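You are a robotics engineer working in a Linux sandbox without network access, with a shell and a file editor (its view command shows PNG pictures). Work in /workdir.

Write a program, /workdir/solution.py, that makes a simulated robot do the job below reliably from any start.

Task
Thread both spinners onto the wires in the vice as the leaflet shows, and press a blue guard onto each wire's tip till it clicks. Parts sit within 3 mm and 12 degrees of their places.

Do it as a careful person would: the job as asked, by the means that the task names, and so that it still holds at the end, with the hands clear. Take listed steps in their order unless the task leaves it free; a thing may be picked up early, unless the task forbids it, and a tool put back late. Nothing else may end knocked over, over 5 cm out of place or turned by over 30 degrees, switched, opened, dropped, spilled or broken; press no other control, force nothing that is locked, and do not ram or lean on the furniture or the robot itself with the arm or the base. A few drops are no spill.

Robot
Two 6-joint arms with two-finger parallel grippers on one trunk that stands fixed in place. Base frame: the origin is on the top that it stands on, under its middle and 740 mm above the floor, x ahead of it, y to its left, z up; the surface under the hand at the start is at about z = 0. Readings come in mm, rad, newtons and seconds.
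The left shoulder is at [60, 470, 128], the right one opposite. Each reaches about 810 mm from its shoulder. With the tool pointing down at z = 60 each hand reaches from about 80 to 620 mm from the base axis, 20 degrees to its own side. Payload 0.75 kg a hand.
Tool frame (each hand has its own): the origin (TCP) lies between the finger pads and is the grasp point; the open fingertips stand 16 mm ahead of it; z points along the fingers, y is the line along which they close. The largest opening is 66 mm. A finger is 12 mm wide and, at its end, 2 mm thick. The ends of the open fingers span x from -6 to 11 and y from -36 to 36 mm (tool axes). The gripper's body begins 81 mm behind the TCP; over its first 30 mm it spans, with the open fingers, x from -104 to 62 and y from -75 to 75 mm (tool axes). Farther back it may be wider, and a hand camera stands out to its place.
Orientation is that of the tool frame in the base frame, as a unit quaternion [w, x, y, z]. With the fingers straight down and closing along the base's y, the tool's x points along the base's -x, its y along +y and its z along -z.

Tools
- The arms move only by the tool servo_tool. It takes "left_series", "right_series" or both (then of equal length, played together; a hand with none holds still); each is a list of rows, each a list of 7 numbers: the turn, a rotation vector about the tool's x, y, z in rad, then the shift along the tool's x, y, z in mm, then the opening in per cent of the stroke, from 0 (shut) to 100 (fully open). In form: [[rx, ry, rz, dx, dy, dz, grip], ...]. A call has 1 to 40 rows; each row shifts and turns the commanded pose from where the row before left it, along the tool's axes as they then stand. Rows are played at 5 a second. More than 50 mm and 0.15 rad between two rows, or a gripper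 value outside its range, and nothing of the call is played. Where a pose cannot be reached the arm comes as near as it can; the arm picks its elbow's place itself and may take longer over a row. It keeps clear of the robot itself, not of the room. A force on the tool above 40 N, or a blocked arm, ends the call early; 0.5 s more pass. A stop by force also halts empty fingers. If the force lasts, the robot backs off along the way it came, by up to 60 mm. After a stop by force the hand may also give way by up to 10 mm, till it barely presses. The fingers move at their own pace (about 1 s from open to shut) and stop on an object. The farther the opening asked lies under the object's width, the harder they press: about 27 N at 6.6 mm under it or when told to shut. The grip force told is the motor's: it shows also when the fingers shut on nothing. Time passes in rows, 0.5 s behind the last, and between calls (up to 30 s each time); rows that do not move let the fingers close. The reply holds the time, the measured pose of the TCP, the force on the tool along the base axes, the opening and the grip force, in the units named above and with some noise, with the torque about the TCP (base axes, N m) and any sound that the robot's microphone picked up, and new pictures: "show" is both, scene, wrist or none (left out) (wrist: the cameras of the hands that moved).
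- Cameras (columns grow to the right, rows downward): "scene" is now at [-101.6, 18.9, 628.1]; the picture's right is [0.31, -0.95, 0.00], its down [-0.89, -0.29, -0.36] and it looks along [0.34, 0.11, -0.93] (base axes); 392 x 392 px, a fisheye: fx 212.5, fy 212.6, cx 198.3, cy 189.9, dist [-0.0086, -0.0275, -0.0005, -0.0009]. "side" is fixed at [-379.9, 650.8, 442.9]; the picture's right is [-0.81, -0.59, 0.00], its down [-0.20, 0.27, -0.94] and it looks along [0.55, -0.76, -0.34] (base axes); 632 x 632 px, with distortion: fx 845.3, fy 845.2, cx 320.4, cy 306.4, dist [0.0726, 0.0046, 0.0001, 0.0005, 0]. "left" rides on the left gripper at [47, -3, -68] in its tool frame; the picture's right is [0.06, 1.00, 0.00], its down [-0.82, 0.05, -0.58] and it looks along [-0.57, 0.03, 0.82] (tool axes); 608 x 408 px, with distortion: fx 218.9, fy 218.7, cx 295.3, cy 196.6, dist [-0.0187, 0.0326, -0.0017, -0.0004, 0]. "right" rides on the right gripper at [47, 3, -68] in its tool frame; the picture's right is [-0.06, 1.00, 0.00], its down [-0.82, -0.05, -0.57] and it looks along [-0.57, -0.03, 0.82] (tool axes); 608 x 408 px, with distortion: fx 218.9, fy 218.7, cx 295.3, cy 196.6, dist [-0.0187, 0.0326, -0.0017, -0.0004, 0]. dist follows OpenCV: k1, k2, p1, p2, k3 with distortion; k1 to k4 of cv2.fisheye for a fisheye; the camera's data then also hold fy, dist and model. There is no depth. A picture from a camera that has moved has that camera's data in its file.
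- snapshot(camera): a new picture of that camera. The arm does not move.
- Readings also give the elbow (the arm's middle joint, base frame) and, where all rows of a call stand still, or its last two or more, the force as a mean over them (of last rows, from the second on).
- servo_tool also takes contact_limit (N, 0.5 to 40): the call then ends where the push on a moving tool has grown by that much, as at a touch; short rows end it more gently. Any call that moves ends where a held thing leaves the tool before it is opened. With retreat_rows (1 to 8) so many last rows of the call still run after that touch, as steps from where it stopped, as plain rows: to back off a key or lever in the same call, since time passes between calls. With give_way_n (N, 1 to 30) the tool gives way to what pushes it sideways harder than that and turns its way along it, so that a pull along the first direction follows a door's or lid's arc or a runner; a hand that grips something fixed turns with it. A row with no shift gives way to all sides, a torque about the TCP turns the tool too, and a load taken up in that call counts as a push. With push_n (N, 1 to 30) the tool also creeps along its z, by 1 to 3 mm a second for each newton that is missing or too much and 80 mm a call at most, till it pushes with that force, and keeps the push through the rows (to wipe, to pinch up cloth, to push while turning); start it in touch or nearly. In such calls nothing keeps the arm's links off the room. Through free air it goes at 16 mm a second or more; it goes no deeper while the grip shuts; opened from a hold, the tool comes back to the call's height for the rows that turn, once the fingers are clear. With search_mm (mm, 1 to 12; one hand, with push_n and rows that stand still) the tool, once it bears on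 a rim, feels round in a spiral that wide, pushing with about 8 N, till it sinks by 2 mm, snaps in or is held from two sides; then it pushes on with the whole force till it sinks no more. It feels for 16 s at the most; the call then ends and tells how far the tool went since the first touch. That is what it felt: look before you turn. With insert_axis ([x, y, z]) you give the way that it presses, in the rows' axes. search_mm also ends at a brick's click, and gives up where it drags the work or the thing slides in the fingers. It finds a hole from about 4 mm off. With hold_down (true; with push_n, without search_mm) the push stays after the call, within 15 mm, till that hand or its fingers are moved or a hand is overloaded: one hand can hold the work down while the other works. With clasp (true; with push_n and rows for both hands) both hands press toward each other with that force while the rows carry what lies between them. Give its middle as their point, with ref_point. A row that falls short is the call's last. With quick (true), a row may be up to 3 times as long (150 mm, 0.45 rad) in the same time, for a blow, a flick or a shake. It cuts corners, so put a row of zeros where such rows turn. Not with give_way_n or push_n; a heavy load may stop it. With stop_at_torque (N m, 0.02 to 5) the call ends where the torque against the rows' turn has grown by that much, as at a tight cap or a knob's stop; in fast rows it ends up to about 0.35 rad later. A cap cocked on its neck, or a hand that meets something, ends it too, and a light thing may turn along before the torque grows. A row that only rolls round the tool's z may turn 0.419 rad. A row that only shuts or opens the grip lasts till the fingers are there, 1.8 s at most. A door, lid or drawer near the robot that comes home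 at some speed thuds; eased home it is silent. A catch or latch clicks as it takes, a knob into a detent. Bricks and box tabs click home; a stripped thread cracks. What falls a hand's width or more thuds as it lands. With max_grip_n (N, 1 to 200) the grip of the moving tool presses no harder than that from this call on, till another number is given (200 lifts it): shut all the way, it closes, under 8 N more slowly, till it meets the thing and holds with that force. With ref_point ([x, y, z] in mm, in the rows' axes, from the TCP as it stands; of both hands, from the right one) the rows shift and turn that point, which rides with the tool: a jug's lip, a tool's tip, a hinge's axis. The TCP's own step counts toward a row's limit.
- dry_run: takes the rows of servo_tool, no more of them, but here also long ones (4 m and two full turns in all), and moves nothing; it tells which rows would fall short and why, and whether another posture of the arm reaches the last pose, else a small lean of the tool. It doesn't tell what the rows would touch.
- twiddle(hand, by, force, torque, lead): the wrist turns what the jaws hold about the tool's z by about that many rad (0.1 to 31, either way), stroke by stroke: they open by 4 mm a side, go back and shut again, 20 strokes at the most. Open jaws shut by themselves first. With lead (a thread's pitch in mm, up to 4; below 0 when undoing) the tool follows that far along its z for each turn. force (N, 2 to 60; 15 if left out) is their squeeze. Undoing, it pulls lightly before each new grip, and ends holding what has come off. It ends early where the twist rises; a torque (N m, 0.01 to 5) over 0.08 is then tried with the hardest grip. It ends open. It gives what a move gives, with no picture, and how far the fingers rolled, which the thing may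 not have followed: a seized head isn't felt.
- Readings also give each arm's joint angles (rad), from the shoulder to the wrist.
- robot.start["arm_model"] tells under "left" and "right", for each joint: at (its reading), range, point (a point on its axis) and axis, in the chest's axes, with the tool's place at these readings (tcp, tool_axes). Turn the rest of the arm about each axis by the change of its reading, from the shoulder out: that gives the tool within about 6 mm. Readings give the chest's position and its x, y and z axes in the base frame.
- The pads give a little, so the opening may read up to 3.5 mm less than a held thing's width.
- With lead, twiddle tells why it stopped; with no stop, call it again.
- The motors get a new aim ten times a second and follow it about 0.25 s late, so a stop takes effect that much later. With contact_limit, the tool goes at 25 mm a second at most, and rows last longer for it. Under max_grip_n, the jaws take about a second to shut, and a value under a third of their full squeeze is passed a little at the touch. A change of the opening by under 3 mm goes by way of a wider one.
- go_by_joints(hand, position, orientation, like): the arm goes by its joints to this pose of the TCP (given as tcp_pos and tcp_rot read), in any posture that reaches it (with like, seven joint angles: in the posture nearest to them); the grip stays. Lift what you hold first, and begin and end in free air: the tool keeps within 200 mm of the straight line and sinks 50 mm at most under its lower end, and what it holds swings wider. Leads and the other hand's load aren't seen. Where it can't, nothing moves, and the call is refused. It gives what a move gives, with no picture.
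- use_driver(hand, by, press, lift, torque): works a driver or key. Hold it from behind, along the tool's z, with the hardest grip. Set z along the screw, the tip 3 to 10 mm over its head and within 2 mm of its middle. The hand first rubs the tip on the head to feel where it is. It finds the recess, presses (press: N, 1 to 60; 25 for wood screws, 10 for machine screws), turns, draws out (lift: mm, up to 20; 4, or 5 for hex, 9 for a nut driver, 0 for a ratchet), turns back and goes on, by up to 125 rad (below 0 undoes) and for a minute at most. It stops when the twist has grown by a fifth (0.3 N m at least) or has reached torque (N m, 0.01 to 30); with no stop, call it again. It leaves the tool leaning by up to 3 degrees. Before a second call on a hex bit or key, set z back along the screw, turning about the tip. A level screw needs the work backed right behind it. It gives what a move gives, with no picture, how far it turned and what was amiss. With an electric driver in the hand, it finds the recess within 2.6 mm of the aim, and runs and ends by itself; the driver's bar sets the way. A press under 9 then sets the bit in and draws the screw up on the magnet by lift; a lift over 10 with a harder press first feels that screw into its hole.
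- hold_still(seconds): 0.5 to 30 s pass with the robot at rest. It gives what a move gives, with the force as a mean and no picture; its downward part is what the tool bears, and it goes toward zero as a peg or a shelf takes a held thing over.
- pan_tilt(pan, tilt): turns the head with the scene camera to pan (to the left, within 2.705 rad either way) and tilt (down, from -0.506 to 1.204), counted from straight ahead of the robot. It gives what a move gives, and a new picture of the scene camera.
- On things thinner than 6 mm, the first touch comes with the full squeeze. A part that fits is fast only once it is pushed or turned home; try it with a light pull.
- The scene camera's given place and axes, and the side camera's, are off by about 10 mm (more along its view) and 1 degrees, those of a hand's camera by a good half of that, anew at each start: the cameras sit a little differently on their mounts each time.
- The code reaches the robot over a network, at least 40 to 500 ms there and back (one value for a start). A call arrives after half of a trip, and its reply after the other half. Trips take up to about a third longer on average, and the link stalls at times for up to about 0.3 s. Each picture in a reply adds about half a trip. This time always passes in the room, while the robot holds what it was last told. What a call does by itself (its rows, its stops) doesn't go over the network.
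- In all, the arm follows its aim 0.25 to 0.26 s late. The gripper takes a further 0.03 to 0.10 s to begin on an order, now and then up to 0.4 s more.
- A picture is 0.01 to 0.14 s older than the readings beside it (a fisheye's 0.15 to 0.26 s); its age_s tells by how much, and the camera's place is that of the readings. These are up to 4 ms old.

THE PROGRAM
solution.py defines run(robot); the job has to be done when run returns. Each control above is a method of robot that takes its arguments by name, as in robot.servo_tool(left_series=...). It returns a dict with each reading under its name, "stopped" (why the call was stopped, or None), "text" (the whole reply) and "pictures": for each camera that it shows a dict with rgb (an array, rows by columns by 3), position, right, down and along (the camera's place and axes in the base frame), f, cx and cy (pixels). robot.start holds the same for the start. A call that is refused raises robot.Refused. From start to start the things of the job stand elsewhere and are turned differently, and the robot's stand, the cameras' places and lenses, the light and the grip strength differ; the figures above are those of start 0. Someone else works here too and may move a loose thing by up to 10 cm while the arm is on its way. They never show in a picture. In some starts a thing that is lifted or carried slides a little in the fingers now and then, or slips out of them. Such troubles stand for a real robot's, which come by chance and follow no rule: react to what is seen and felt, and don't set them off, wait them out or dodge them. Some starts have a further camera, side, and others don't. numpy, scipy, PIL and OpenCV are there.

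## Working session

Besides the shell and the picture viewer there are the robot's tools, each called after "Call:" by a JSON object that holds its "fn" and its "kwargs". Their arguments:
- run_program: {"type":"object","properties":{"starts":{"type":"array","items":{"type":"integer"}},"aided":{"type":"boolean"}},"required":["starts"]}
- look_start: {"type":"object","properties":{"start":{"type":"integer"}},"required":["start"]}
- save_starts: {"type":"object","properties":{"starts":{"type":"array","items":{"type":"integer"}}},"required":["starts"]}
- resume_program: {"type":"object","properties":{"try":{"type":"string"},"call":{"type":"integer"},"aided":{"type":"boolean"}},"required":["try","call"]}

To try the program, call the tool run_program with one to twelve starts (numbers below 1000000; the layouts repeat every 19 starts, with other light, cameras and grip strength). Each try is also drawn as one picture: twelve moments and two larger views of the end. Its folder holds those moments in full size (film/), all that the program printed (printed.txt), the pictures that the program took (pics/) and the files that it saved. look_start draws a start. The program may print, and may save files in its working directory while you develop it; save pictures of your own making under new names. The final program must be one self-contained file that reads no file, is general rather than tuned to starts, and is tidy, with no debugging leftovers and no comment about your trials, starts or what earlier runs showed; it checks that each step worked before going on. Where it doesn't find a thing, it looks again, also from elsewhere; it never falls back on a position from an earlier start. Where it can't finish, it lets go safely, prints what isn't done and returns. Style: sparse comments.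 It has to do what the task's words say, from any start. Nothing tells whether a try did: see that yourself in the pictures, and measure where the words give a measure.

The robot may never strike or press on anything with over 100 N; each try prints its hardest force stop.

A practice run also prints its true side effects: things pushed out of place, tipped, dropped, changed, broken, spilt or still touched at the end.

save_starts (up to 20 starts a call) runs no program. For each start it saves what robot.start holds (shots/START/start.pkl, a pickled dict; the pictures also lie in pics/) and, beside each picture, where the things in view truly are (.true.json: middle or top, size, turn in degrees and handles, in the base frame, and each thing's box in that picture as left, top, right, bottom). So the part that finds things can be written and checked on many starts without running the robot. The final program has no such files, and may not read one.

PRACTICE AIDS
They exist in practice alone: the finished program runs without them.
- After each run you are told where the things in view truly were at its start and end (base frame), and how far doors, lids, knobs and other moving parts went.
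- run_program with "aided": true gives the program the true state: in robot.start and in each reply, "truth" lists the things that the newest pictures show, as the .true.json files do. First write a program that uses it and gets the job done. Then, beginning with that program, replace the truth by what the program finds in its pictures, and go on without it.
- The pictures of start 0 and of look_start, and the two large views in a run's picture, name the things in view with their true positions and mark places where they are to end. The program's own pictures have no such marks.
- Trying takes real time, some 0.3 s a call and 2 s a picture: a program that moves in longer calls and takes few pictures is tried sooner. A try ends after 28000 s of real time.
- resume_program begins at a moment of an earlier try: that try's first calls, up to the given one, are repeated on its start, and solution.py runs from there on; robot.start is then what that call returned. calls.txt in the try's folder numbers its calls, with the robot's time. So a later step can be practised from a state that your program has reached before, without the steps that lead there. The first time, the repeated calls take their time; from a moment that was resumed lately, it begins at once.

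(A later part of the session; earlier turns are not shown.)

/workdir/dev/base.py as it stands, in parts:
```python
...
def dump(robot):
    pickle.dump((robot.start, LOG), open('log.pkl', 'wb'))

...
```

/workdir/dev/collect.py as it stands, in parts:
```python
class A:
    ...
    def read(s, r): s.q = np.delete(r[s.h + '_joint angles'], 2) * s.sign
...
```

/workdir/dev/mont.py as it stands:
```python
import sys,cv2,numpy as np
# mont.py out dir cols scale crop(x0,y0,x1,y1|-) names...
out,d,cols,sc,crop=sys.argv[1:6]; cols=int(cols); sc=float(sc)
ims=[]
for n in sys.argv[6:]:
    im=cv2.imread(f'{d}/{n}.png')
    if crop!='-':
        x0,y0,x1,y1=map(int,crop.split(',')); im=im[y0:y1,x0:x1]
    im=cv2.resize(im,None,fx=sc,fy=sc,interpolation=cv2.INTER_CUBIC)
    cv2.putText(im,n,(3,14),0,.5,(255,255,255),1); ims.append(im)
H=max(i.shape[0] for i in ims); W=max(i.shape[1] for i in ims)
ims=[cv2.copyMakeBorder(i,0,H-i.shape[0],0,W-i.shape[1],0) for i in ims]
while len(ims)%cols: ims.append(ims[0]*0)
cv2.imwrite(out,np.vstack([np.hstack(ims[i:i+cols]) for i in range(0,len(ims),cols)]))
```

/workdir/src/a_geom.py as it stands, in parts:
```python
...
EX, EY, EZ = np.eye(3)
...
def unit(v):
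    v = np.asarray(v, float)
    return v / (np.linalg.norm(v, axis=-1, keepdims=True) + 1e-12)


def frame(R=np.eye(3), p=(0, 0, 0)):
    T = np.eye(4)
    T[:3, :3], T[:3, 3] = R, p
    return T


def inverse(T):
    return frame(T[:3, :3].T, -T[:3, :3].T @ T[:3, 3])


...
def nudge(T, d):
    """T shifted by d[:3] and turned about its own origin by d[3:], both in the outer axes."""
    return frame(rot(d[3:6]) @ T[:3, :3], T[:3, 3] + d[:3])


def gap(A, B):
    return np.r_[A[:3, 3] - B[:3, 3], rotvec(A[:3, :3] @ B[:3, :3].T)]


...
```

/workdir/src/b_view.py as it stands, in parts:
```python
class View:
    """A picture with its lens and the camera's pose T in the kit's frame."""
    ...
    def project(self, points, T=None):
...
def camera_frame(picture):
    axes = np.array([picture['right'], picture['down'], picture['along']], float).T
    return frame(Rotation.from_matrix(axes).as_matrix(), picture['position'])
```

```bash
cd /workdir && ls runs/008_start3 runs/008_start3/pics | head -30; ls runs/008_start3/pics | wc -l; cat runs/008_start3/pics/005_right.json; cat > dev/logs.py <<'E'
import pickle,glob,os,cv2,numpy as np
def load(d,rgb=True):
    """replies of a try, with the pictures filled in from pics/"""
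    d=d if '/' in d else '/workdir/runs/'+d
    out=[];f=open(d+'/log.pkl','rb')
    while True:
        try: out.append(pickle.load(f))
        except EOFError: break
    if rgb:
        idx=d+'/index.pkl'
        if os.path.exists(idx): ix=pickle.load(open(idx,'rb'))
        else:
            ix={int(cv2.imread(p).astype(np.int64).sum()):os.path.basename(p) for p in glob.glob(d+'/pics/*.png')}; pickle.dump(ix,open(idx,'wb'))
        for r in out:
            for c,p in r.get('pictures',{}).items():
                p['file']=d+'/pics/'+ix[p['sum']] if p['sum'] in ix else None
    return out
def pic(p): return dict(p,rgb=cv2.imread(p['file'])[:,:,::-1].copy())
E
python3 -c "
import sys; sys.path.insert(0,'dev')
from logs import *
L=load('008_start3')
for r in L[:8]: print(r['n'],r['name'],r['note'].get('tag'),r['t'],{c:p['file'] for c,p in r['pictures'].items()})
print(L[6]['text']); print(L[6]['truth'][:3]); print({k:v for k,v in L[6]['pictures']['right'].items()})
"
```

```text
runs/008_start3:
calls.txt
film
film.png
log.pkl
pics
printed.txt
solution.py

runs/008_start3/pics:
000_left.json
000_left.png
000_right.json
000_right.png
000_scene.json
000_scene.png
000_side.json
000_side.png
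003_scene.json
003_scene.png
004_right.json
004_right.png
005_right.json
005_right.png
006_right.json
006_right.png
007_right.json
007_right.png
009_right.json
009_right.png
158
{"position": [224.8, -355.6, 324.5], "right": [0.0617, 0.9981, -0.0068], "down": [0.8247, -0.0472, 0.5636], "along": [0.5622, -0.0403, -0.826], "f": 218.9, "cx": 295.3, "cy": 196.6, "fy": 218.7, "dist": [-0.0187, 0.0326, -0.0017, -0.0004, 0], "model": "radial", "age_s": 0.045}0 start None 0.0 {'scene': '/workdir/runs/008_start3/pics/000_scene.png', 'right': '/workdir/runs/008_start3/pics/000_right.png', 'left': '/workdir/runs/008_start3/pics/000_left.png', 'side': '/workdir/runs/008_start3/pics/000_side.png'}
1 go_by_joints None 1.6 {}
2 go_by_joints None 3.0 {}
3 pan_tilt head 4.2 {'scene': '/workdir/runs/008_start3/pics/003_scene.png'}
4 servo_tool home 5.2 {'right': '/workdir/runs/008_start3/pics/004_right.png'}
5 servo_tool grip 7.0 {'right': '/workdir/runs/008_start3/pics/005_right.png'}
6 servo_tool grip 8.8 {'right': '/workdir/runs/008_start3/pics/006_right.png'}
7 servo_tool grip 10.4 {'right': '/workdir/runs/008_start3/pics/007_right.png'}
t: 8.8
left_tcp_pos: [270.5, 358.8, 256.3]
left_tcp_rot: [-0.007, 0.001, 1.0, 0.004]
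left_wrist_force: [2.7, -2.0, 2.1]
left_mean force: [2.41, -2.28, 1.69]
left_moment: [-0.04, -0.06, 0.1]
left_width: 65.5
left_finger_force: 0.0
left_joint angles: [0.487, -0.384, 0.0, 1.864, 0.0, 1.679, 0.483]
left_elbow: [11.7, 500.1, 427.1]
right_tcp_pos: [271.0, -358.7, 256.1]
right_tcp_rot: [-0.006, 0.0, 1.0, -0.003]
right_wrist_force: [2.5, 1.8, 2.1]
right_mean force: [2.88, 2.05, 2.4]
right_moment: [-0.03, 0.06, -0.08]
right_width: 13.0
right_finger_force: 0.0
right_joint angles: [0.485, -0.386, 0.0, 1.864, 0.002, 1.677, 0.485]
right_elbow: [9.8, -497.0, 426.8]
right joints allow a turn about the tool's z of: [2.443, -3.491]
chest position: [-0.1, 0.0, 128.0]
chest axes: [[1.0, 0.0, 0.0], [0.0, 1.0, 0.0], [0.0, 0.0, 1.0]]
head pan, tilt: [0.002, 1.15]
[{'name': 'red sleeve', 'centre': [139.0, 59.0, 18.0], 'size': [10.0, 10.0, 18.0], 'yaw': -51.0, 'tilt': 0, 'foot_top_z': [9.0, 27.0]}, {'name': 'black bead', 'centre': [243.0, 149.0, 22.0], 'size': [13.0, 13.0, 10.0], 'yaw': -90.0, 'tilt': 0, 'foot_top_z': [17.0, 27.0]}, {'name': 'brass spinner body', 'centre': [162.0, 120.0, 22.0], 'size': [14.0, 14.0, 26.0], 'yaw': -87.0, 'tilt': 0, 'foot_top_z': [9.0, 35.0]}]
{'position': array([ 224.8, -355.6,  324.4]), 'right': array([ 0.0618,  0.9981, -0.0062]), 'down': array([ 0.8242, -0.0475,  0.5644]), 'along': array([ 0.5629, -0.0399, -0.8255]), 'f': 218.9, 'cx': 295.3, 'cy': 196.6, 'fy': 218.7, 'dist': array([-0.0187,  0.0326, -0.0017, -0.0004,  0.    ]), 'model': 'radial', 'age_s': 0.025, 'rgb': None, 'sum': 51793905, 'file': '/workdir/runs/008_start3/pics/006_right.png'}
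```

```bash
cd /workdir && mkdir -p data && for s in 3 4 8 9 12 13 14 16; do python3 -c "
import sys; sys.path.insert(0,'dev')
from logs import *
load('008_start$s')"; mkdir -p data/c$s; cp -rl runs/008_start$s/pics data/c$s/img; cp runs/008_start$s/{log,index}.pkl data/c$s/; done; python3 -c "
import sys; sys.path.insert(0,'dev')
from logs import *
L=load('008_start14')
print([(r['n'],r['note'].get('tag')) for r in L if r['pictures']][:48])
"; python3 dev/mont.py v/a.png runs/008_start14/pics 3 0.85 - 003_scene 005_right 007_right 009_right 011_right 013_right 016_right 018_right 020_right
```

```text
[(0, None), (3, 'head'), (4, 'home'), (5, 'grip'), (6, 'grip'), (7, 'grip'), (8, 'survey'), (9, 'survey'), (10, 'survey'), (11, 'survey'), (12, 'survey'), (13, 'survey'), (14, 'survey'), (15, 'random'), (17, 'random'), (18, 'random'), (19, 'random'), (20, 'random'), (21, 'random'), (22, 'random'), (23, 'random'), (24, 'random'), (25, 'random'), (26, 'random'), (27, 'random'), (28, 'random'), (29, 'random'), (30, 'part red sleeve'), (31, 'part red sleeve'), (32, 'part brass spinner body'), (33, 'part brass spinner body'), (34, 'part blue tip guard'), (35, 'part blue tip guard'), (36, 'part silver spinner body'), (37, 'part silver spinner body'), (38, 'part brass twin blade'), (39, 'part brass twin blade'), (40, 'part brass bell weight'), (41, 'part brass bell weight'), (42, 'home'), (43, 'home'), (44, 'grip'), (45, 'grip'), (46, 'grip'), (47, 'survey'), (48, 'survey'), (49, 'survey'), (50, 'survey')][ WARN:0@0.033] global loadsave.cpp:275 findDecoder imread_('runs/008_start14/pics/007_right.png'): can't open/read file: check file path/integrity
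Traceback (most recent call last):
  File "/workdir/dev/mont.py", line 9, in <module>
    im=cv2.resize(im,None,fx=sc,fy=sc,interpolation=cv2.INTER_CUBIC)
cv2.error: OpenCV(4.12.0) /io/opencv/modules/imgproc/src/resize.cpp:4208: error: (-215:Assertion failed) !ssize.empty() in function 'resize'
```

View /workdir/v/a.png

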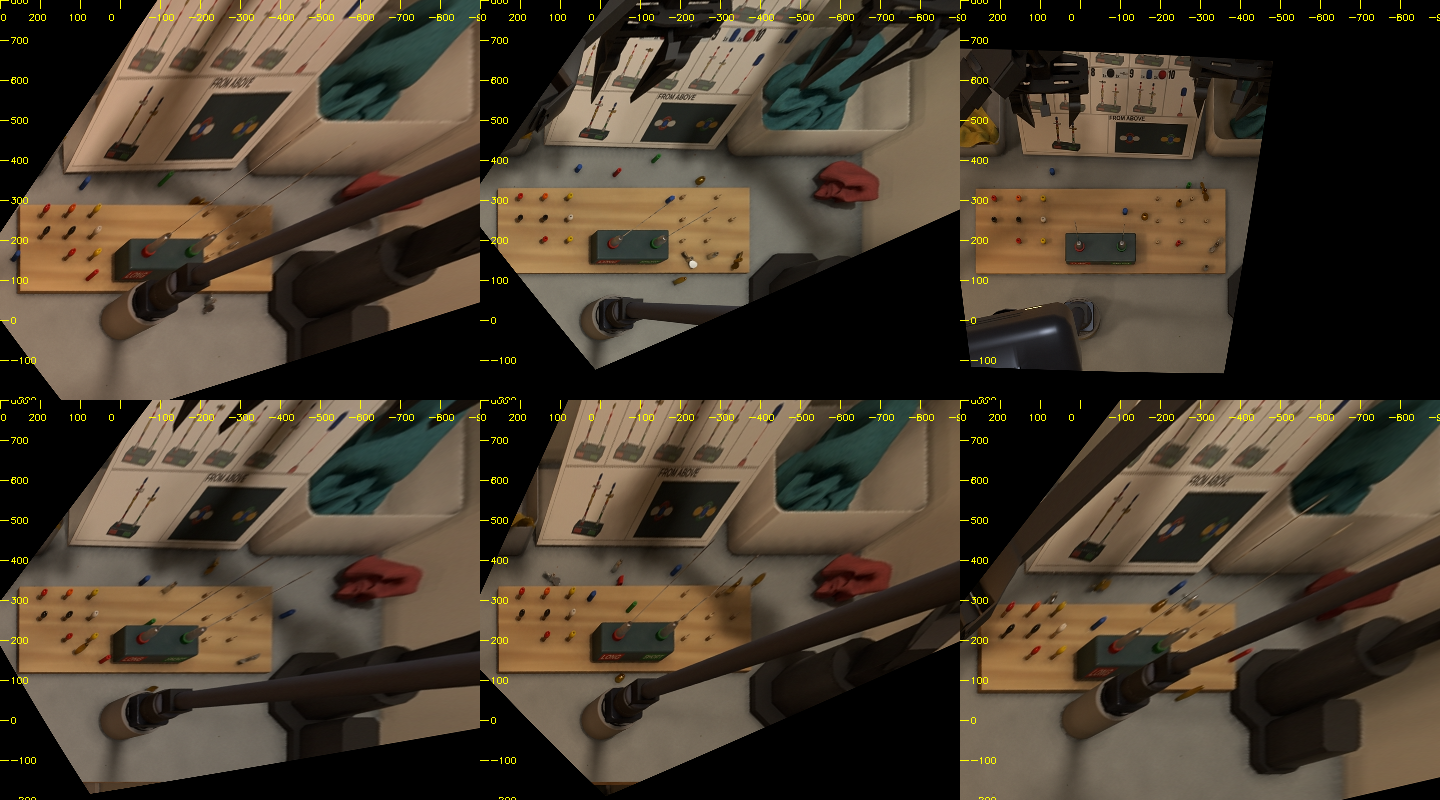

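```bash
cd /workdir && cat >> dev/logs.py <<'E'
def mont(ims,cols,sc=1,out='/workdir/v/a.png',labels=None):
    ims=[cv2.resize(np.ascontiguousarray(i[:,:,::-1]) if i.ndim==3 else cv2.cvtColor(i,cv2.COLOR_GRAY2BGR),None,fx=sc,fy=sc,interpolation=cv2.INTER_CUBIC if sc>=1 else cv2.INTER_AREA) if sc!=1 else (np.ascontiguousarray(i[:,:,::-1]) if i.ndim==3 else cv2.cvtColor(i,cv2.COLOR_GRAY2BGR)) for i in ims]
    for i,l in zip(ims,labels or []): cv2.putText(i,str(l),(3,12),0,.42,(255,255,255),1)
    H=max(i.shape[0] for i in ims); W=max(i.shape[1] for i in ims)
    ims=[cv2.copyMakeBorder(i,0,H-i.shape[0],0,W-i.shape[1],0) for i in ims]
    while len(ims)%cols: ims.append(ims[0]*0)
    cv2.imwrite(out,np.vstack([np.hstack(ims[i:i+cols]) for i in range(0,len(ims),cols)]))
def first(r): return pic(list(r['pictures'].values())[0])
E
python3 -c "
import sys; sys.path.insert(0,'dev')
from logs import *
L=load('008_start14'); ns=[3,5,7,9,12,14,17,19,21]
mont([first(L[n])['rgb'] for n in ns],3,.85,labels=ns)
"
```

```text
(no output)
```

View /workdir/v/a.png

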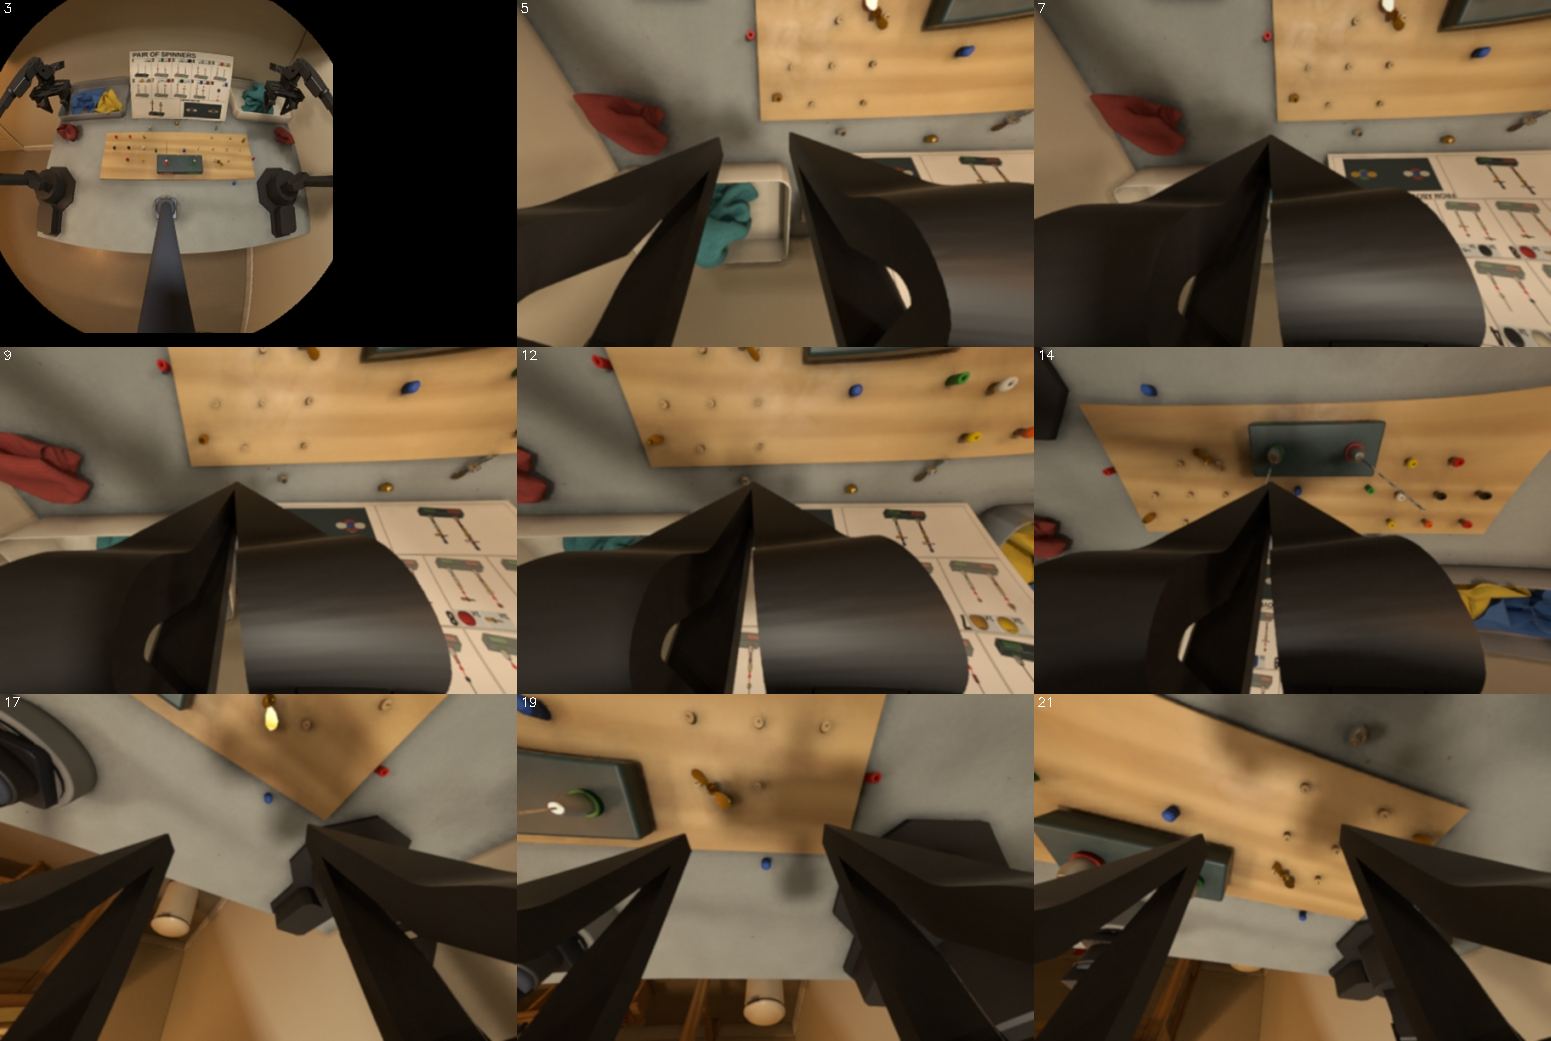

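```bash
cd /workdir && python3 -c "
import sys; sys.path.insert(0,'dev')
from logs import *
ims=[];lab=[]
for s in (3,8,9,13):
  L=load('008_start%d'%s)
  for h in ('right','left'):
    P=[first(r)['rgb'] for r in L if h in r['pictures'] and r[h+'_width']>64 and r['n']>0]
    m=np.percentile(np.array(P),80,axis=0)
    ims.append((255*(m/255)**.5).astype(np.uint8)); lab.append((s,h))
mont([i[120:300,150:450] for i in ims[:6]],2,2.6,labels=lab)
mont(ims[:2],2,1.25,out='v/b.png')
"
```

```text
(no output)
```

View /workdir/v/a.png

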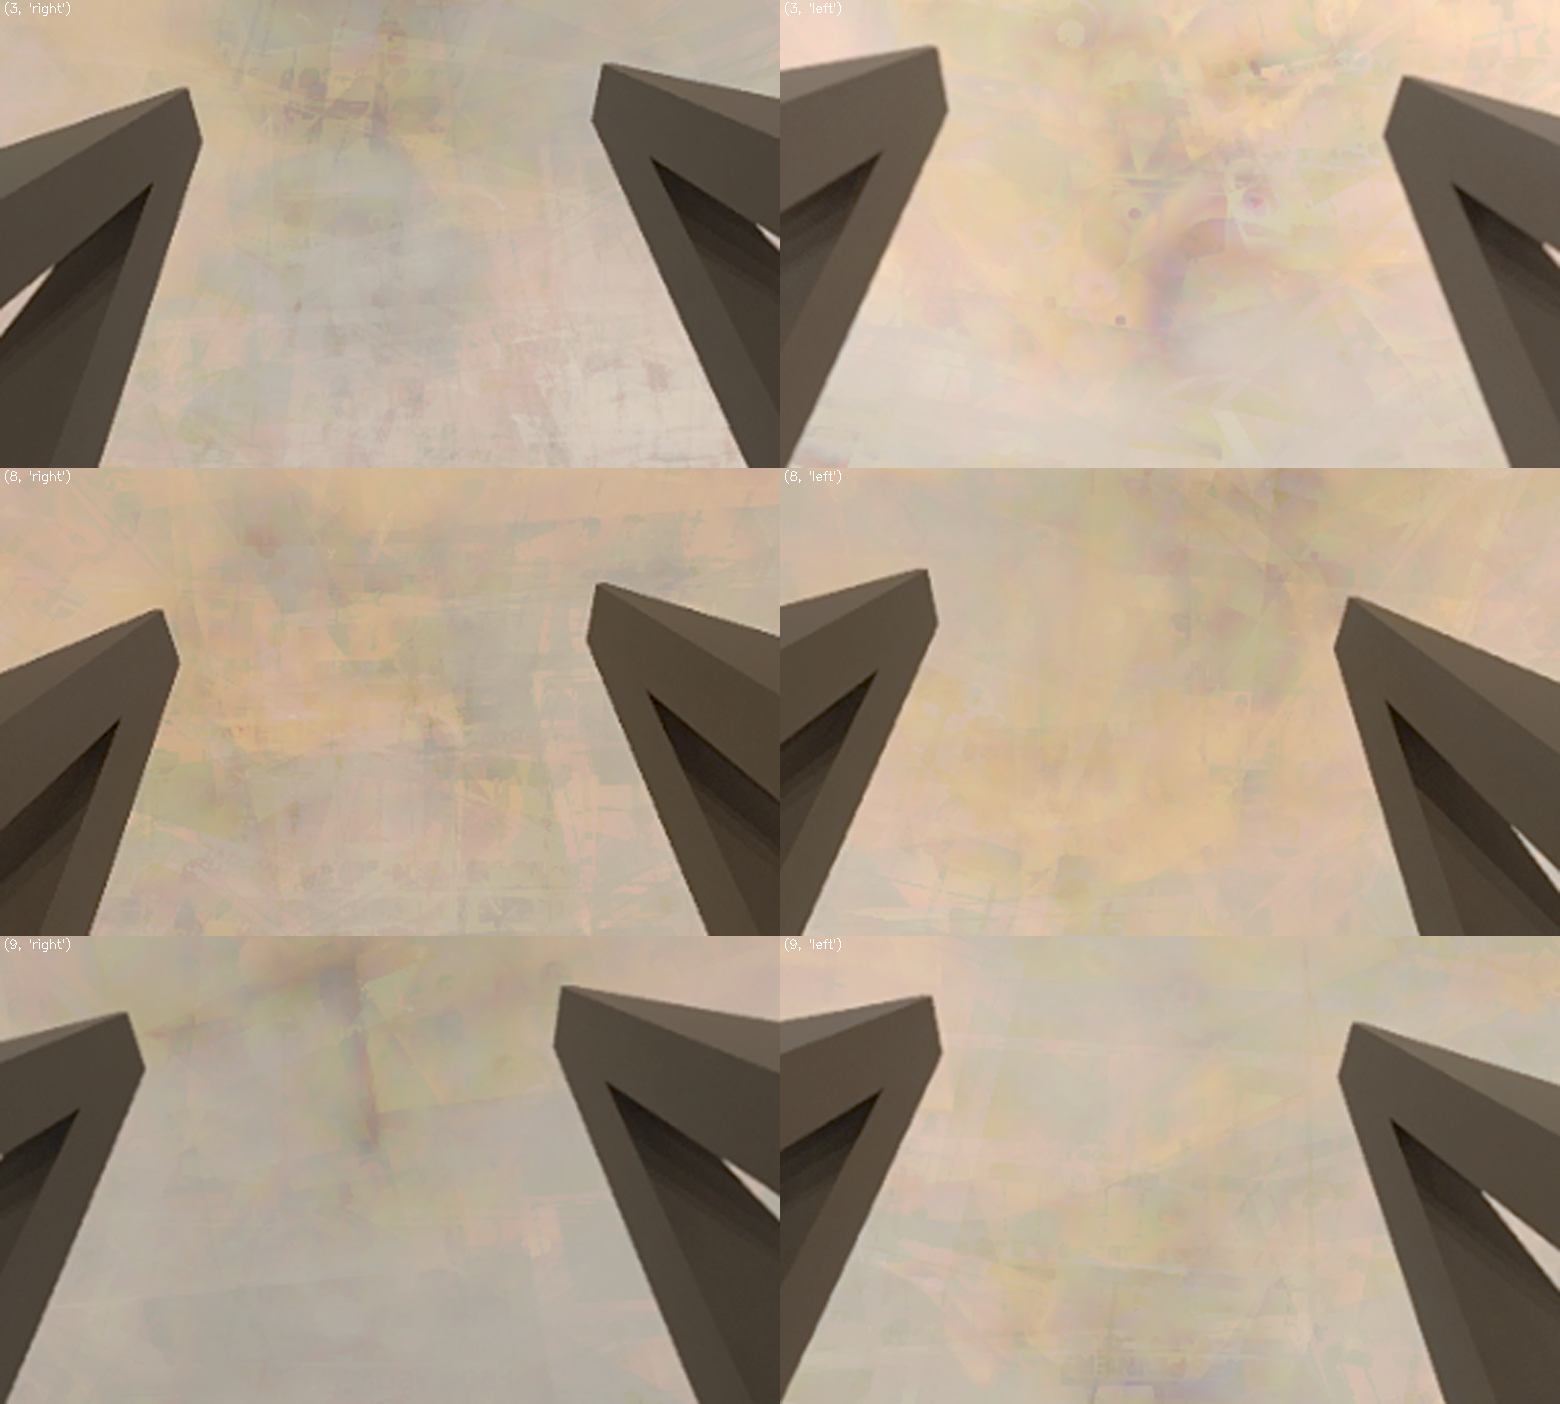

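```bash
cd /workdir && cat > dev/h.py <<'E'
import sys,glob,os,pickle,time
sys.path.insert(0,'/workdir/dev')
from logs import *
for f in sorted(glob.glob('/workdir/src/*.py')): exec(compile(open(f).read(),f,'exec'),globals())
np.set_printoptions(precision=2,suppress=True,linewidth=170)
CS=(3,4,8,9,12,13,14,16)
def kit0(L):
    X0=[t['centre'][0] for t in L[0]['truth'] if t['name']=='white bead'][0]; return frame(p=[X0-23,-51,0])
def crop(im,c,r):
    im=cv2.copyMakeBorder(im,2*r,2*r,2*r,2*r,0); x,y=np.clip(np.round(c).astype(int),-r,np.array(im.shape[1::-1])-3*r)+2*r; return im[y-r:y+r,x-r:x+r]
E
python3 -c "
from dev.h import *
C=[]
for s in CS:
  L=load('008_start%d'%s); K=kit0(L)
  for r in L[4:]:
    for h,p in r['pictures'].items():
      T=inverse(K)@camera_frame(p); v=View(dict(p,rgb=np.zeros((408,608,3),np.uint8)),T)
      uv=v.project([[-50,0,50]])[0]; d=np.linalg.norm(T[:3,3]-[-50,0,50])
      if 170<uv[0]<440 and 70<uv[1]<190 and r[h+'_width']>60 and ((np.array([-50,0,50])-T[:3,3])@T[:3,2])>0: C.append((d,s,r['n'],p))
C.sort(key=lambda c:c[0]); print([(int(c[0]),c[1],c[2]) for c in C[:20]])
mont([pic(c[3])['rgb'][:270,90:520] for c in C[:6]],2,1.8,labels=[c[1:3] for c in C])
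"
```

```text
[(179, 3, 23), (185, 9, 69), (187, 9, 24), (190, 4, 25), (192, 14, 23), (207, 4, 15), (210, 3, 27), (211, 13, 18), (215, 9, 18), (220, 4, 26), (228, 16, 17), (232, 9, 17), (232, 3, 21), (233, 12, 60), (235, 12, 52), (237, 4, 55), (237, 16, 66), (237, 4, 27), (239, 14, 25), (240, 3, 15)]
```

View /workdir/v/a.png

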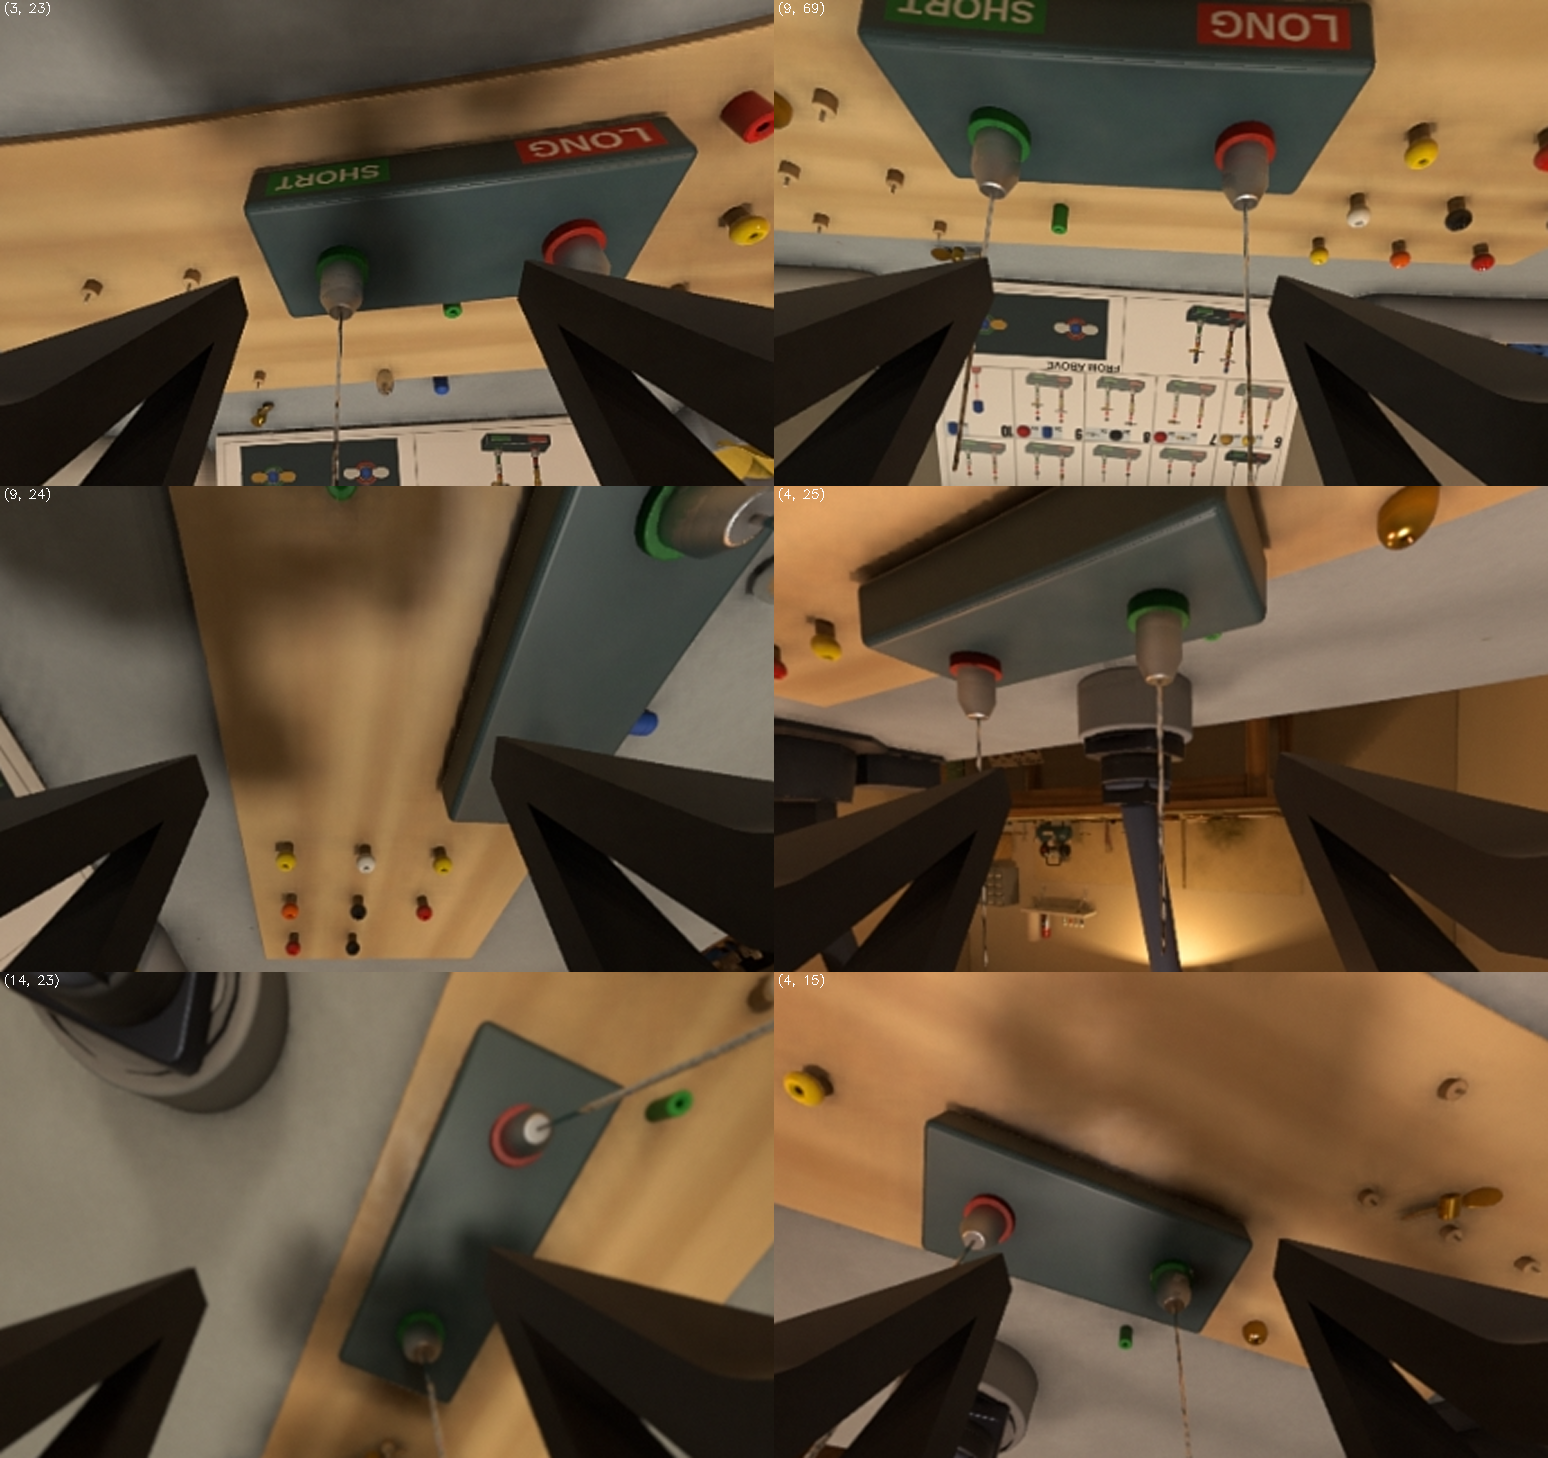

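```bash
cd /workdir && cat > src/b_view.py <<'E'


class View:
    """A picture with its lens and the camera's pose T in the kit's frame."""

    def __init__(self, picture, T):
        self.rgb = cv2.GaussianBlur(np.asarray(picture['rgb'], np.float32), (0, 0), 0.5)
        self.size = np.array(self.rgb.shape[1::-1])
        self.f = np.array([picture['f'], picture.get('fy', picture['f'])])
        self.c = np.array([picture['cx'], picture['cy']])
        self.dist = np.array(picture.get('dist', np.zeros(5)), float)
        self.fisheye = picture.get('model') == 'fisheye'
        self.T = T
        self.hidden = np.zeros(self.rgb.shape[:2], np.uint8)

    @property
    def eye(self):
        return self.T[:3, 3]

    def local(self, points):
        return (np.asarray(points, float) - self.eye) @ self.T[:3, :3]

    def project(self, points):
        P, k = self.local(points), self.dist
        if self.fisheye:
            r = np.hypot(P[..., 0], P[..., 1]) + 1e-9
            a = np.arctan2(r, P[..., 2])
            return P[..., :2] * (a * np.polyval([*k[3::-1], 1], a * a) / r)[..., None] * self.f + self.c
        z = np.maximum(P[..., 2], np.hypot(P[..., 0], P[..., 1]) / 2.5 + 1e-6)
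        x, y = P[..., 0] / z, P[..., 1] / z
        r2 = x * x + y * y
        g = 1 + r2 * (k[0] + r2 * (k[1] + r2 * k[4]))
        return np.stack([x * g + 2 * k[2] * x * y + k[3] * (r2 + 2 * x * x),
                         y * g + 2 * k[3] * x * y + k[2] * (r2 + 2 * y * y)], -1) * self.f + self.c

    def rays(self, pixels):
        K = np.array([[self.f[0], 0, self.c[0]], [0, self.f[1], self.c[1]], [0, 0, 1]])
        uv = np.asarray(pixels, float).reshape(-1, 1, 2)
        if self.fisheye:
            n = cv2.fisheye.undistortPoints(uv, K, self.dist)
        else:
            n = cv2.undistortPointsIter(uv, K, self.dist, None, None, (cv2.TERM_CRITERIA_COUNT, 20, 0))
        return unit(np.c_[n[:, 0], np.ones(len(n))]) @ self.T[:3, :3].T

    def on_level(self, pixels, z):
        d = self.rays(pixels)
        return self.eye + d * ((z - self.eye[2]) / np.minimum(d[:, 2], -1e-3))[:, None]

    def shows(self, pixels, margin=3):
        uv = np.asarray(pixels)
        i = np.clip(np.round(uv), 0, self.size - 1).astype(int)
        return np.all((uv >= margin) & (uv <= self.size - 1 - margin), -1) & (self.hidden[i[..., 1], i[..., 0]] == 0)

    def hull(self, vertices):
        """Indices of the vertices that make up the outline of a convex body, clockwise in the picture."""
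        P = self.local(vertices)
        return cv2.convexHull((P[:, :2] / np.maximum(P[:, 2:], 1)).astype(np.float32), returnPoints=False)[:, 0]

    def paint(self, mask, vertices, margin=0):
        ring = vertices[self.hull(vertices)]
        ring = np.linspace(ring, np.roll(ring, -1, 0), 6, endpoint=False, axis=1).reshape(-1, 3)
        polygon = [np.round(self.project(ring) * 16).astype(np.int32)]
        cv2.fillPoly(mask, polygon, 1, shift=4)
        if margin:
            cv2.polylines(mask, polygon, True, 1, 2 * margin, shift=4)
        return mask


def sample(image, pixels):
    uv = np.asarray(pixels, np.float32)
    flat = uv.reshape(-1, uv.shape[-2], 2) if uv.ndim > 2 else uv[None]
    out = cv2.remap(image, flat, None, cv2.INTER_LINEAR, borderMode=cv2.BORDER_REPLICATE)
    return out.reshape(uv.shape[:-1] + image.shape[2:])


def camera_frame(picture):
    axes = np.array([picture['right'], picture['down'], picture['along']], float).T
    return frame(Rotation.from_matrix(axes).as_matrix(), picture['position'])


def ramp(x, low, high):
    return np.clip((x - low) / (high - low), 0, 1)


def outline(view, vertices, spacing=2.0):
    """Points and tangents along the outline of a convex body."""
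    ring = vertices[view.hull(vertices)]
    ring = np.vstack([ring, ring[:1]])
    along = np.r_[0, np.cumsum(np.linalg.norm(np.diff(view.project(ring), axis=0), axis=1) + 1e-6)]
    at = np.linspace(0, along[-1], int(np.clip(along[-1] / spacing, 8, 300)), endpoint=False)
    i = np.searchsorted(along, at, 'right') - 1
    side = ring[i + 1] - ring[i]
    return ring[i] + side * ((at - along[i]) / (along[i + 1] - along[i]))[:, None], unit(side)


def line(a, b, spacing):
    count = int(np.linalg.norm(np.subtract(b, a)) / spacing) + 1
    points = np.linspace(a, b, 2 * count + 1)[1::2]
    return points, np.tile(unit(np.subtract(b, a)), (count, 1))


class Edges:
    """Steps in a picture across outline points (inside on the tangent's right), rated by cue(inner, outer)."""

    def __init__(self, view, points, tangents, cue, reach, weight=1.0):
        uv = view.project(points)
        seen = view.shows(uv)
        self.points, uv = points[seen], uv[seen]
        self.count, self.weight, self.uv = len(uv), weight, uv
        if not self.count:
            return
        along = unit(view.project(self.points + 0.05 * tangents[seen]) - uv)
        self.normal = along[:, ::-1] * [1, -1]
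        self.slope = np.einsum('nij,nj->ni', view.project(self.points[:, None] + 0.05 * np.eye(3)) - uv[:, None],
                               self.normal) / 0.05
        steps = np.arange(-reach - 2, reach + 2.1, 0.5)
        across = uv[:, None] + steps[:, None] * self.normal[:, None]
        colour = sum(sample(view.rgb, across + k * along[:, None]) for k in (-0.8, 0, 0.8)) / 3
        rise = np.linalg.norm(colour[:, 2:] - colour[:, :-2], axis=-1)[:, 2:-2]
        before, here, after = rise[:, :-2], rise[:, 1:-1], rise[:, 2:]
        peak = (here > before) & (here >= after) & view.shows(across[:, 4:-4], 2)
        self.offset = steps[4:-4] + 0.25 * (before - after) / np.minimum(before + after - 2 * here, -1e-6) * peak
        inner, outer = np.log(colour[:, :-8] + 12), np.log(colour[:, 8:] + 12)
        sharp = here / (np.linalg.norm(colour[:, 4:-4], axis=-1) + 40)
        self.strength = peak * ramp(sharp, 0.015, 0.09) * cue(inner, outer)
        best = np.argsort(-self.strength, axis=1)[:, :6]
        self.offset, self.strength = (np.take_along_axis(a, best, 1) for a in (self.offset, self.strength))

    def motion(self, centre):
        """Change of the offsets when the points shift, and turn about the centre."""
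        return np.hstack([self.slope, np.cross(self.points - centre, self.slope)])


def settle(groups, rates, start, stiffness, widths):
    """Step that lays the outlines on their edges, against a prior that is `start` away; also its information and fit."""
    J = np.vstack(rates)
    offset, strength = np.vstack([g.offset for g in groups]), np.vstack([g.strength for g in groups])
    weight = np.concatenate([np.full(g.count, g.weight) for g in groups])
    step = np.zeros(J.shape[1])
    for width in widths:
        near = strength * np.exp(-0.5 * ((offset - (J @ step)[:, None]) / width) ** 2)
        total = near.sum(1)
        w = weight * total / (total + 0.15) / (1.5 * width) ** 2
        information = J.T @ (J * w[:, None])
        step = np.linalg.solve(information + stiffness, J.T @ (w * (near * offset).sum(1) / (total + 1e-9)) + stiffness @ start)
    return step, information, near.max(1)


def narrowing(reach):
    return np.geomspace(max(reach / 2, 0.8), max(reach / 8, 0.7), 7)
E
cat > src/d_kit.py <<'E'


BOARD, BOARD_TOP = np.array([105, 310]), 9
VICE, VICE_TOP = np.array([[-85, -85], [-15, 85]]), 35
PEGS = np.array([(u, v) for u in (-29, 23, 75) for v in (-200, -140, 140, 200)] + [(23, -260), (23, 260), (75, 260)], float)
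BEAD_Z = 22


def lathe(profile, count=24):
    """Vertices of a body turned about z from (radius, height) pairs."""
    a = np.arange(count) * 2 * np.pi / count
    return np.vstack([np.c_[r * np.cos(a), r * np.sin(a), np.full(count, z)] for r, z in profile])


BEAD = lathe([(np.sqrt(6.5 ** 2 - z * z), z) for z in np.linspace(-5, 5, 9)])
COLLAR = lathe([(12, 35), (12, 40)], 32)
COLLET = lathe([(9, 40), (9, 54), (5.5, 64.5)])
WIRES = {'long': np.array([-50, 50, 190.5]), 'short': np.array([-50, -50, 171.0])}


def warmth(c):
    return c[..., 0] - c[..., 2]


def any_step(inner, outer):
    return ramp(np.linalg.norm(inner - outer, axis=-1), 0.08, 0.35)


def wood_to_bench(inner, outer):
    return ramp(warmth(inner) - warmth(outer), 0.1, 0.3) * ramp(outer[..., 2] - inner[..., 2], -0.3, -0.1)


def top_to_side(inner, outer):
    return ramp(inner[..., 0] - outer[..., 0], 0.1, 0.3) * ramp(warmth(inner), 0.35, 0.55)


def vice_to_wood(inner, outer):
    return ramp(outer[..., 0] - inner[..., 0], 0.3, 0.6) * ramp(warmth(outer) - warmth(inner), 0.0, 0.2)


def dark_to_light(inner, outer):
    return ramp((outer - inner).mean(-1), 0.15, 0.5) * ramp(inner.mean(-1), 4.7, 4.3)


def tinted(channel):
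    def cue(inner, outer):
        step = inner - outer
        return ramp(step[..., channel] - step.mean(-1), 0.04, 0.15)
    return cue


def top_sides(view, low, high, z):
    """The four top edges of a box, each with whether the side below it faces the camera."""
    corners = np.array([[low[0], low[1], z], [low[0], high[1], z], [high[0], high[1], z], [high[0], low[1], z]], float)
    for a, b in zip(corners, np.roll(corners, -1, 0)):
        yield a, b, np.cross(EZ, b - a) @ (view.eye - a) > 0


def landmarks(view, reach, beads):
    groups = []
    for a, b, facing in top_sides(view, -BOARD, BOARD, BOARD_TOP):
        groups.append(Edges(view, *line(a, b, 4), top_to_side if facing else wood_to_bench, reach, 0.5 if facing else 1))
    for a, b, facing in top_sides(view, *VICE, VICE_TOP):
        if not facing:
            groups.append(Edges(view, *line(a + 4 * unit(b - a), b - 4 * unit(b - a), 3), vice_to_wood, reach))
        elif reach > 8:
            groups.append(Edges(view, *line(a - 26 * EZ, b - 26 * EZ, 3), vice_to_wood, reach))
    for channel, tip in enumerate(WIRES.values()):
        groups.append(Edges(view, *outline(view, COLLAR + tip * [1, 1, 0]), tinted(channel), reach))
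    if reach < 8:
        groups += [Edges(view, *outline(view, BEAD + place), any_step, reach) for place in beads]
    return [g for g in groups if g.count]


def locate(view, stiffness, reaches, beads=()):
    """Correct the camera's pose by the kit's edges; gives the information gained and the number of matches."""
    guess, information, matched = view.T, np.zeros((6, 6)), 0
    for reach in reaches:
        groups = landmarks(view, reach, beads)
        if groups:
            step, information, fit = settle(groups, [-g.motion(view.eye) for g in groups], gap(guess, view.T),
                                            stiffness, narrowing(reach))
            view.T, matched = nudge(view.T, step), fit.sum()
    return information, matched
E
cat > dev/fing.py <<'E'
from dev.h import *
# joint fit of finger edge geometry and camera mounts
def edges3(s,w):
    # s: far x, near x, tip z, outer y, inner-edge slope x, outer slopes x,y, inner y offset, inner slope y
    out=[]
    for k in (-1,1):
        far=np.array([s[0],k*(w/2+s[7]),s[2]]); near=np.array([s[1],k*(w/2+s[7]),s[2]]); o=far+[0,k*s[3],0]
        E=[line(far+[1,0,0],near-[1,0,0],1.),line(near+np.array([s[4],k*s[8],-1])*2,near+np.array([s[4],k*s[8],-1])*30,1.5),line(o+np.array([s[5],k*s[6],-1])*30,o+np.array([s[5],k*s[6],-1])*2,1.5)]
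        n=[10,18,18]
        for (P,t),m in zip(E,n): out.append((np.linspace(P[0],P[-1],m),np.tile(t[0],(m,1))*-k))
    return np.vstack([o[0] for o in out]),np.vstack([o[1] for o in out])
D=[]
for st in CS:
    L=load('008_start%d'%st)
    for h in ('right','left'):
        R=[r for r in L if h in r['pictures'] and r['n']>0]
        r=R[0]; q=r[h+'_tcp_rot']; M=inverse(frame(Rotation.from_quat([*q[1:],q[0]]).as_matrix(),r[h+'_tcp_pos']))@camera_frame(r['pictures'][h])
        O=[r for r in R if r[h+'_width']>64]; m=np.percentile(np.array([first(r)['rgb'] for r in O]),80,axis=0)
        V=[(View(dict(R[0]['pictures'][h],rgb=m),M),66.)]+[(View(first(r),M),w) for r,w in zip(R[1:3],(33.,13.2))]
        print(st,h,M[:3,3],[round(np.mean([r[h+'_width'] for r in O]),2)]+[r[h+'_width'] for r in R[1:4]])
        D.append(dict(M0=M,M=M,V=V,st=st,h=h))
s=np.array([-6,6,16,2,.28,-.28,.55,0,0.]); s0=s.copy(); ssig=np.array([.01,2,.01,2,.3,.3,.3,1,.05])
def cue(i,o): return ramp((o-i).mean(-1),.15,.5)
for it,reach in enumerate((30,30,20,12,8,5,4,3,3,3)):
    G=[];J=[];n=9+6*len(D)
    for k,d in enumerate(D):
        for v,w in d['V']:
            v.T=d['M']; P,t=edges3(s,w); g=Edges(v,P,t,cue,reach); seen=v.shows(v.project(P))
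            j=np.zeros((g.count,n)); j[:,9+6*k:15+6*k]=-g.motion(v.eye)
            for i in range(9): j[:,i]=(((edges3(s+np.eye(9)[i]*1e-3,w)[0]-P)/1e-3)[seen]*g.slope).sum(1)
            G.append(g);J.append(j)
    sig=np.r_[ssig,np.tile([4,4,4,.008,.008,.008],len(D))]
    st,I,fit=settle(G,J,np.concatenate([s0-s]+[gap(d['M0'],d['M']) for d in D]),np.diag(sig**-2.),narrowing(reach))
    s=s+st[:9]
    for k,d in enumerate(D): d['M']=nudge(d['M'],st[9+6*k:15+6*k])
    print(reach,s,fit.mean())
for d in D: print(d['st'],d['h'],gap(d['M'],d['M0'])*[1,1,1,57,57,57])
pickle.dump({(d['st'],d['h']):d['M'] for d in D},open('data/mounts.pkl','wb'))
ims=[]
for d in D[:2]:
  for v,w in d['V']:
    v.T=d['M']; im=cv2.resize(v.rgb.astype(np.uint8),None,fx=2,fy=2)
    for p in v.project(edges3(s,w)[0]): cv2.circle(im,tuple(np.round((p+.5)*2-.5).astype(int)),1,(0,255,0),-1)
    ims.append(im[220:600,340:860])
mont(ims,3)
E
python3 -m dev.fing
```

```text
3 right [ 47.05   2.56 -67.67] [np.float64(66.0), 33.1, 13.0, 0.0]
3 left [ 46.66  -2.84 -68.98] [np.float64(65.6), 33.1, 13.1, 0.1]
4 right [ 47.33   2.94 -67.67] [np.float64(65.33), 32.8, 13.1, 0.0]
4 left [ 47.13  -2.85 -68.86] [np.float64(66.29), 33.1, 12.9, 0.1]
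8 right [ 46.57   2.93 -67.79] [np.float64(65.52), 32.9, 13.0, 0.2]
8 left [ 46.78  -2.64 -68.56] [np.float64(65.81), 32.6, 12.9, 0.1]
9 right [ 46.95   2.62 -67.78] [np.float64(65.91), 33.0, 13.1, 0.0]
9 left [ 46.73  -2.85 -68.57] [np.float64(65.9), 33.0, 13.0, 0.0]
12 right [ 47.09   3.45 -67.79] [np.float64(65.32), 33.3, 13.2, 0.0]
12 left [ 47.16  -2.54 -68.77] [np.float64(66.0), 32.9, 13.0, 0.0]
13 right [ 47.12   3.36 -67.49] [np.float64(65.61), 32.9, 13.2, 0.1]
13 left [ 47.14  -2.67 -68.94] [np.float64(65.62), 32.8, 13.0, 0.0]
14 right [ 46.84   3.48 -67.67] [np.float64(65.72), 33.0, 13.2, 0.1]
14 left [ 47.2   -2.64 -68.88] [np.float64(66.09), 32.8, 13.2, 0.0]
16 right [ 46.65   2.36 -67.47] [np.float64(65.61), 33.0, 13.3, 0.1]
16 left [ 46.86  -3.02 -68.96] [np.float64(66.1), 32.8, 13.2, 0.0]
30 [-6.   -1.46 16.    2.96  0.11  1.14 -0.79  1.71  0.01] 0.38952981030821987
30 [-6.    0.27 16.    3.06 -0.12  1.56 -0.7   0.08  0.09] 0.4486586498130489
20 [-6.    2.64 16.    3.41 -0.4   1.66 -0.55 -0.93  0.15] 0.4685866288255504
12 [-6.    3.39 16.    2.7  -0.38  2.05 -0.52 -0.59  0.1 ] 0.4645835747929819
8 [-6.    3.1  16.    2.55 -0.38  1.82 -0.41 -0.6   0.1 ] 0.4289421944236382
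5 [-6.    4.25 16.    1.91 -0.37  2.62 -0.4  -0.46  0.1 ] 0.41981334392522324
4 [-6.    2.68 16.    2.   -0.37  1.76 -0.26 -0.63  0.1 ] 0.43849880134761676
3 [-6.    4.53 16.    1.34 -0.37  2.81 -0.26 -0.43  0.1 ] 0.43984727201967516
3 [-6.    2.86 16.    1.79 -0.37  2.1  -0.24 -0.63  0.1 ] 0.4525099566865828
3 [-6.    3.94 16.    1.47 -0.37  2.73 -0.25 -0.47  0.1 ] 0.41934766903466936
3 right [ 1.1  -2.5  -5.88  0.08 -0.05  0.01]
3 left [-4.49 -0.7   3.7   0.22 -0.05 -0.09]
4 right [ 2.7   0.33 -7.83 -0.13 -0.05 -0.38]
4 left [-7.32  0.55 -0.16 -0.18  0.04  0.18]
8 right [ 6.11 -0.16  2.67 -0.09  0.11  0.09]
8 left [ 5.73  2.83 -0.08  0.04  0.04 -0.3 ]
9 right [-2.92  5.11 -2.57  0.04  0.15  0.01]
9 left [ 0.29  2.93 -3.95  0.08  0.1  -0.12]
12 right [ 8.11  0.62  5.74 -0.32  0.26  0.08]
12 left [-4.18  1.67 -4.5   0.37 -0.06 -0.21]
13 right [-0.82  0.6  -2.3   0.05 -0.02  0.07]
13 left [ 0.22 -1.82  1.95 -0.56  0.09  0.13]
14 right [ 2.09  5.42 -1.03 -0.43  0.1   0.34]
14 left [ 1.74 -0.51 -9.4  -0.04 -0.05 -0.24]
16 right [ 2.95 -1.86 -3.47 -0.1  -0.02 -0.44]
16 left [ 4.66  4.55 -1.8  -0.42  0.09 -0.17]
```

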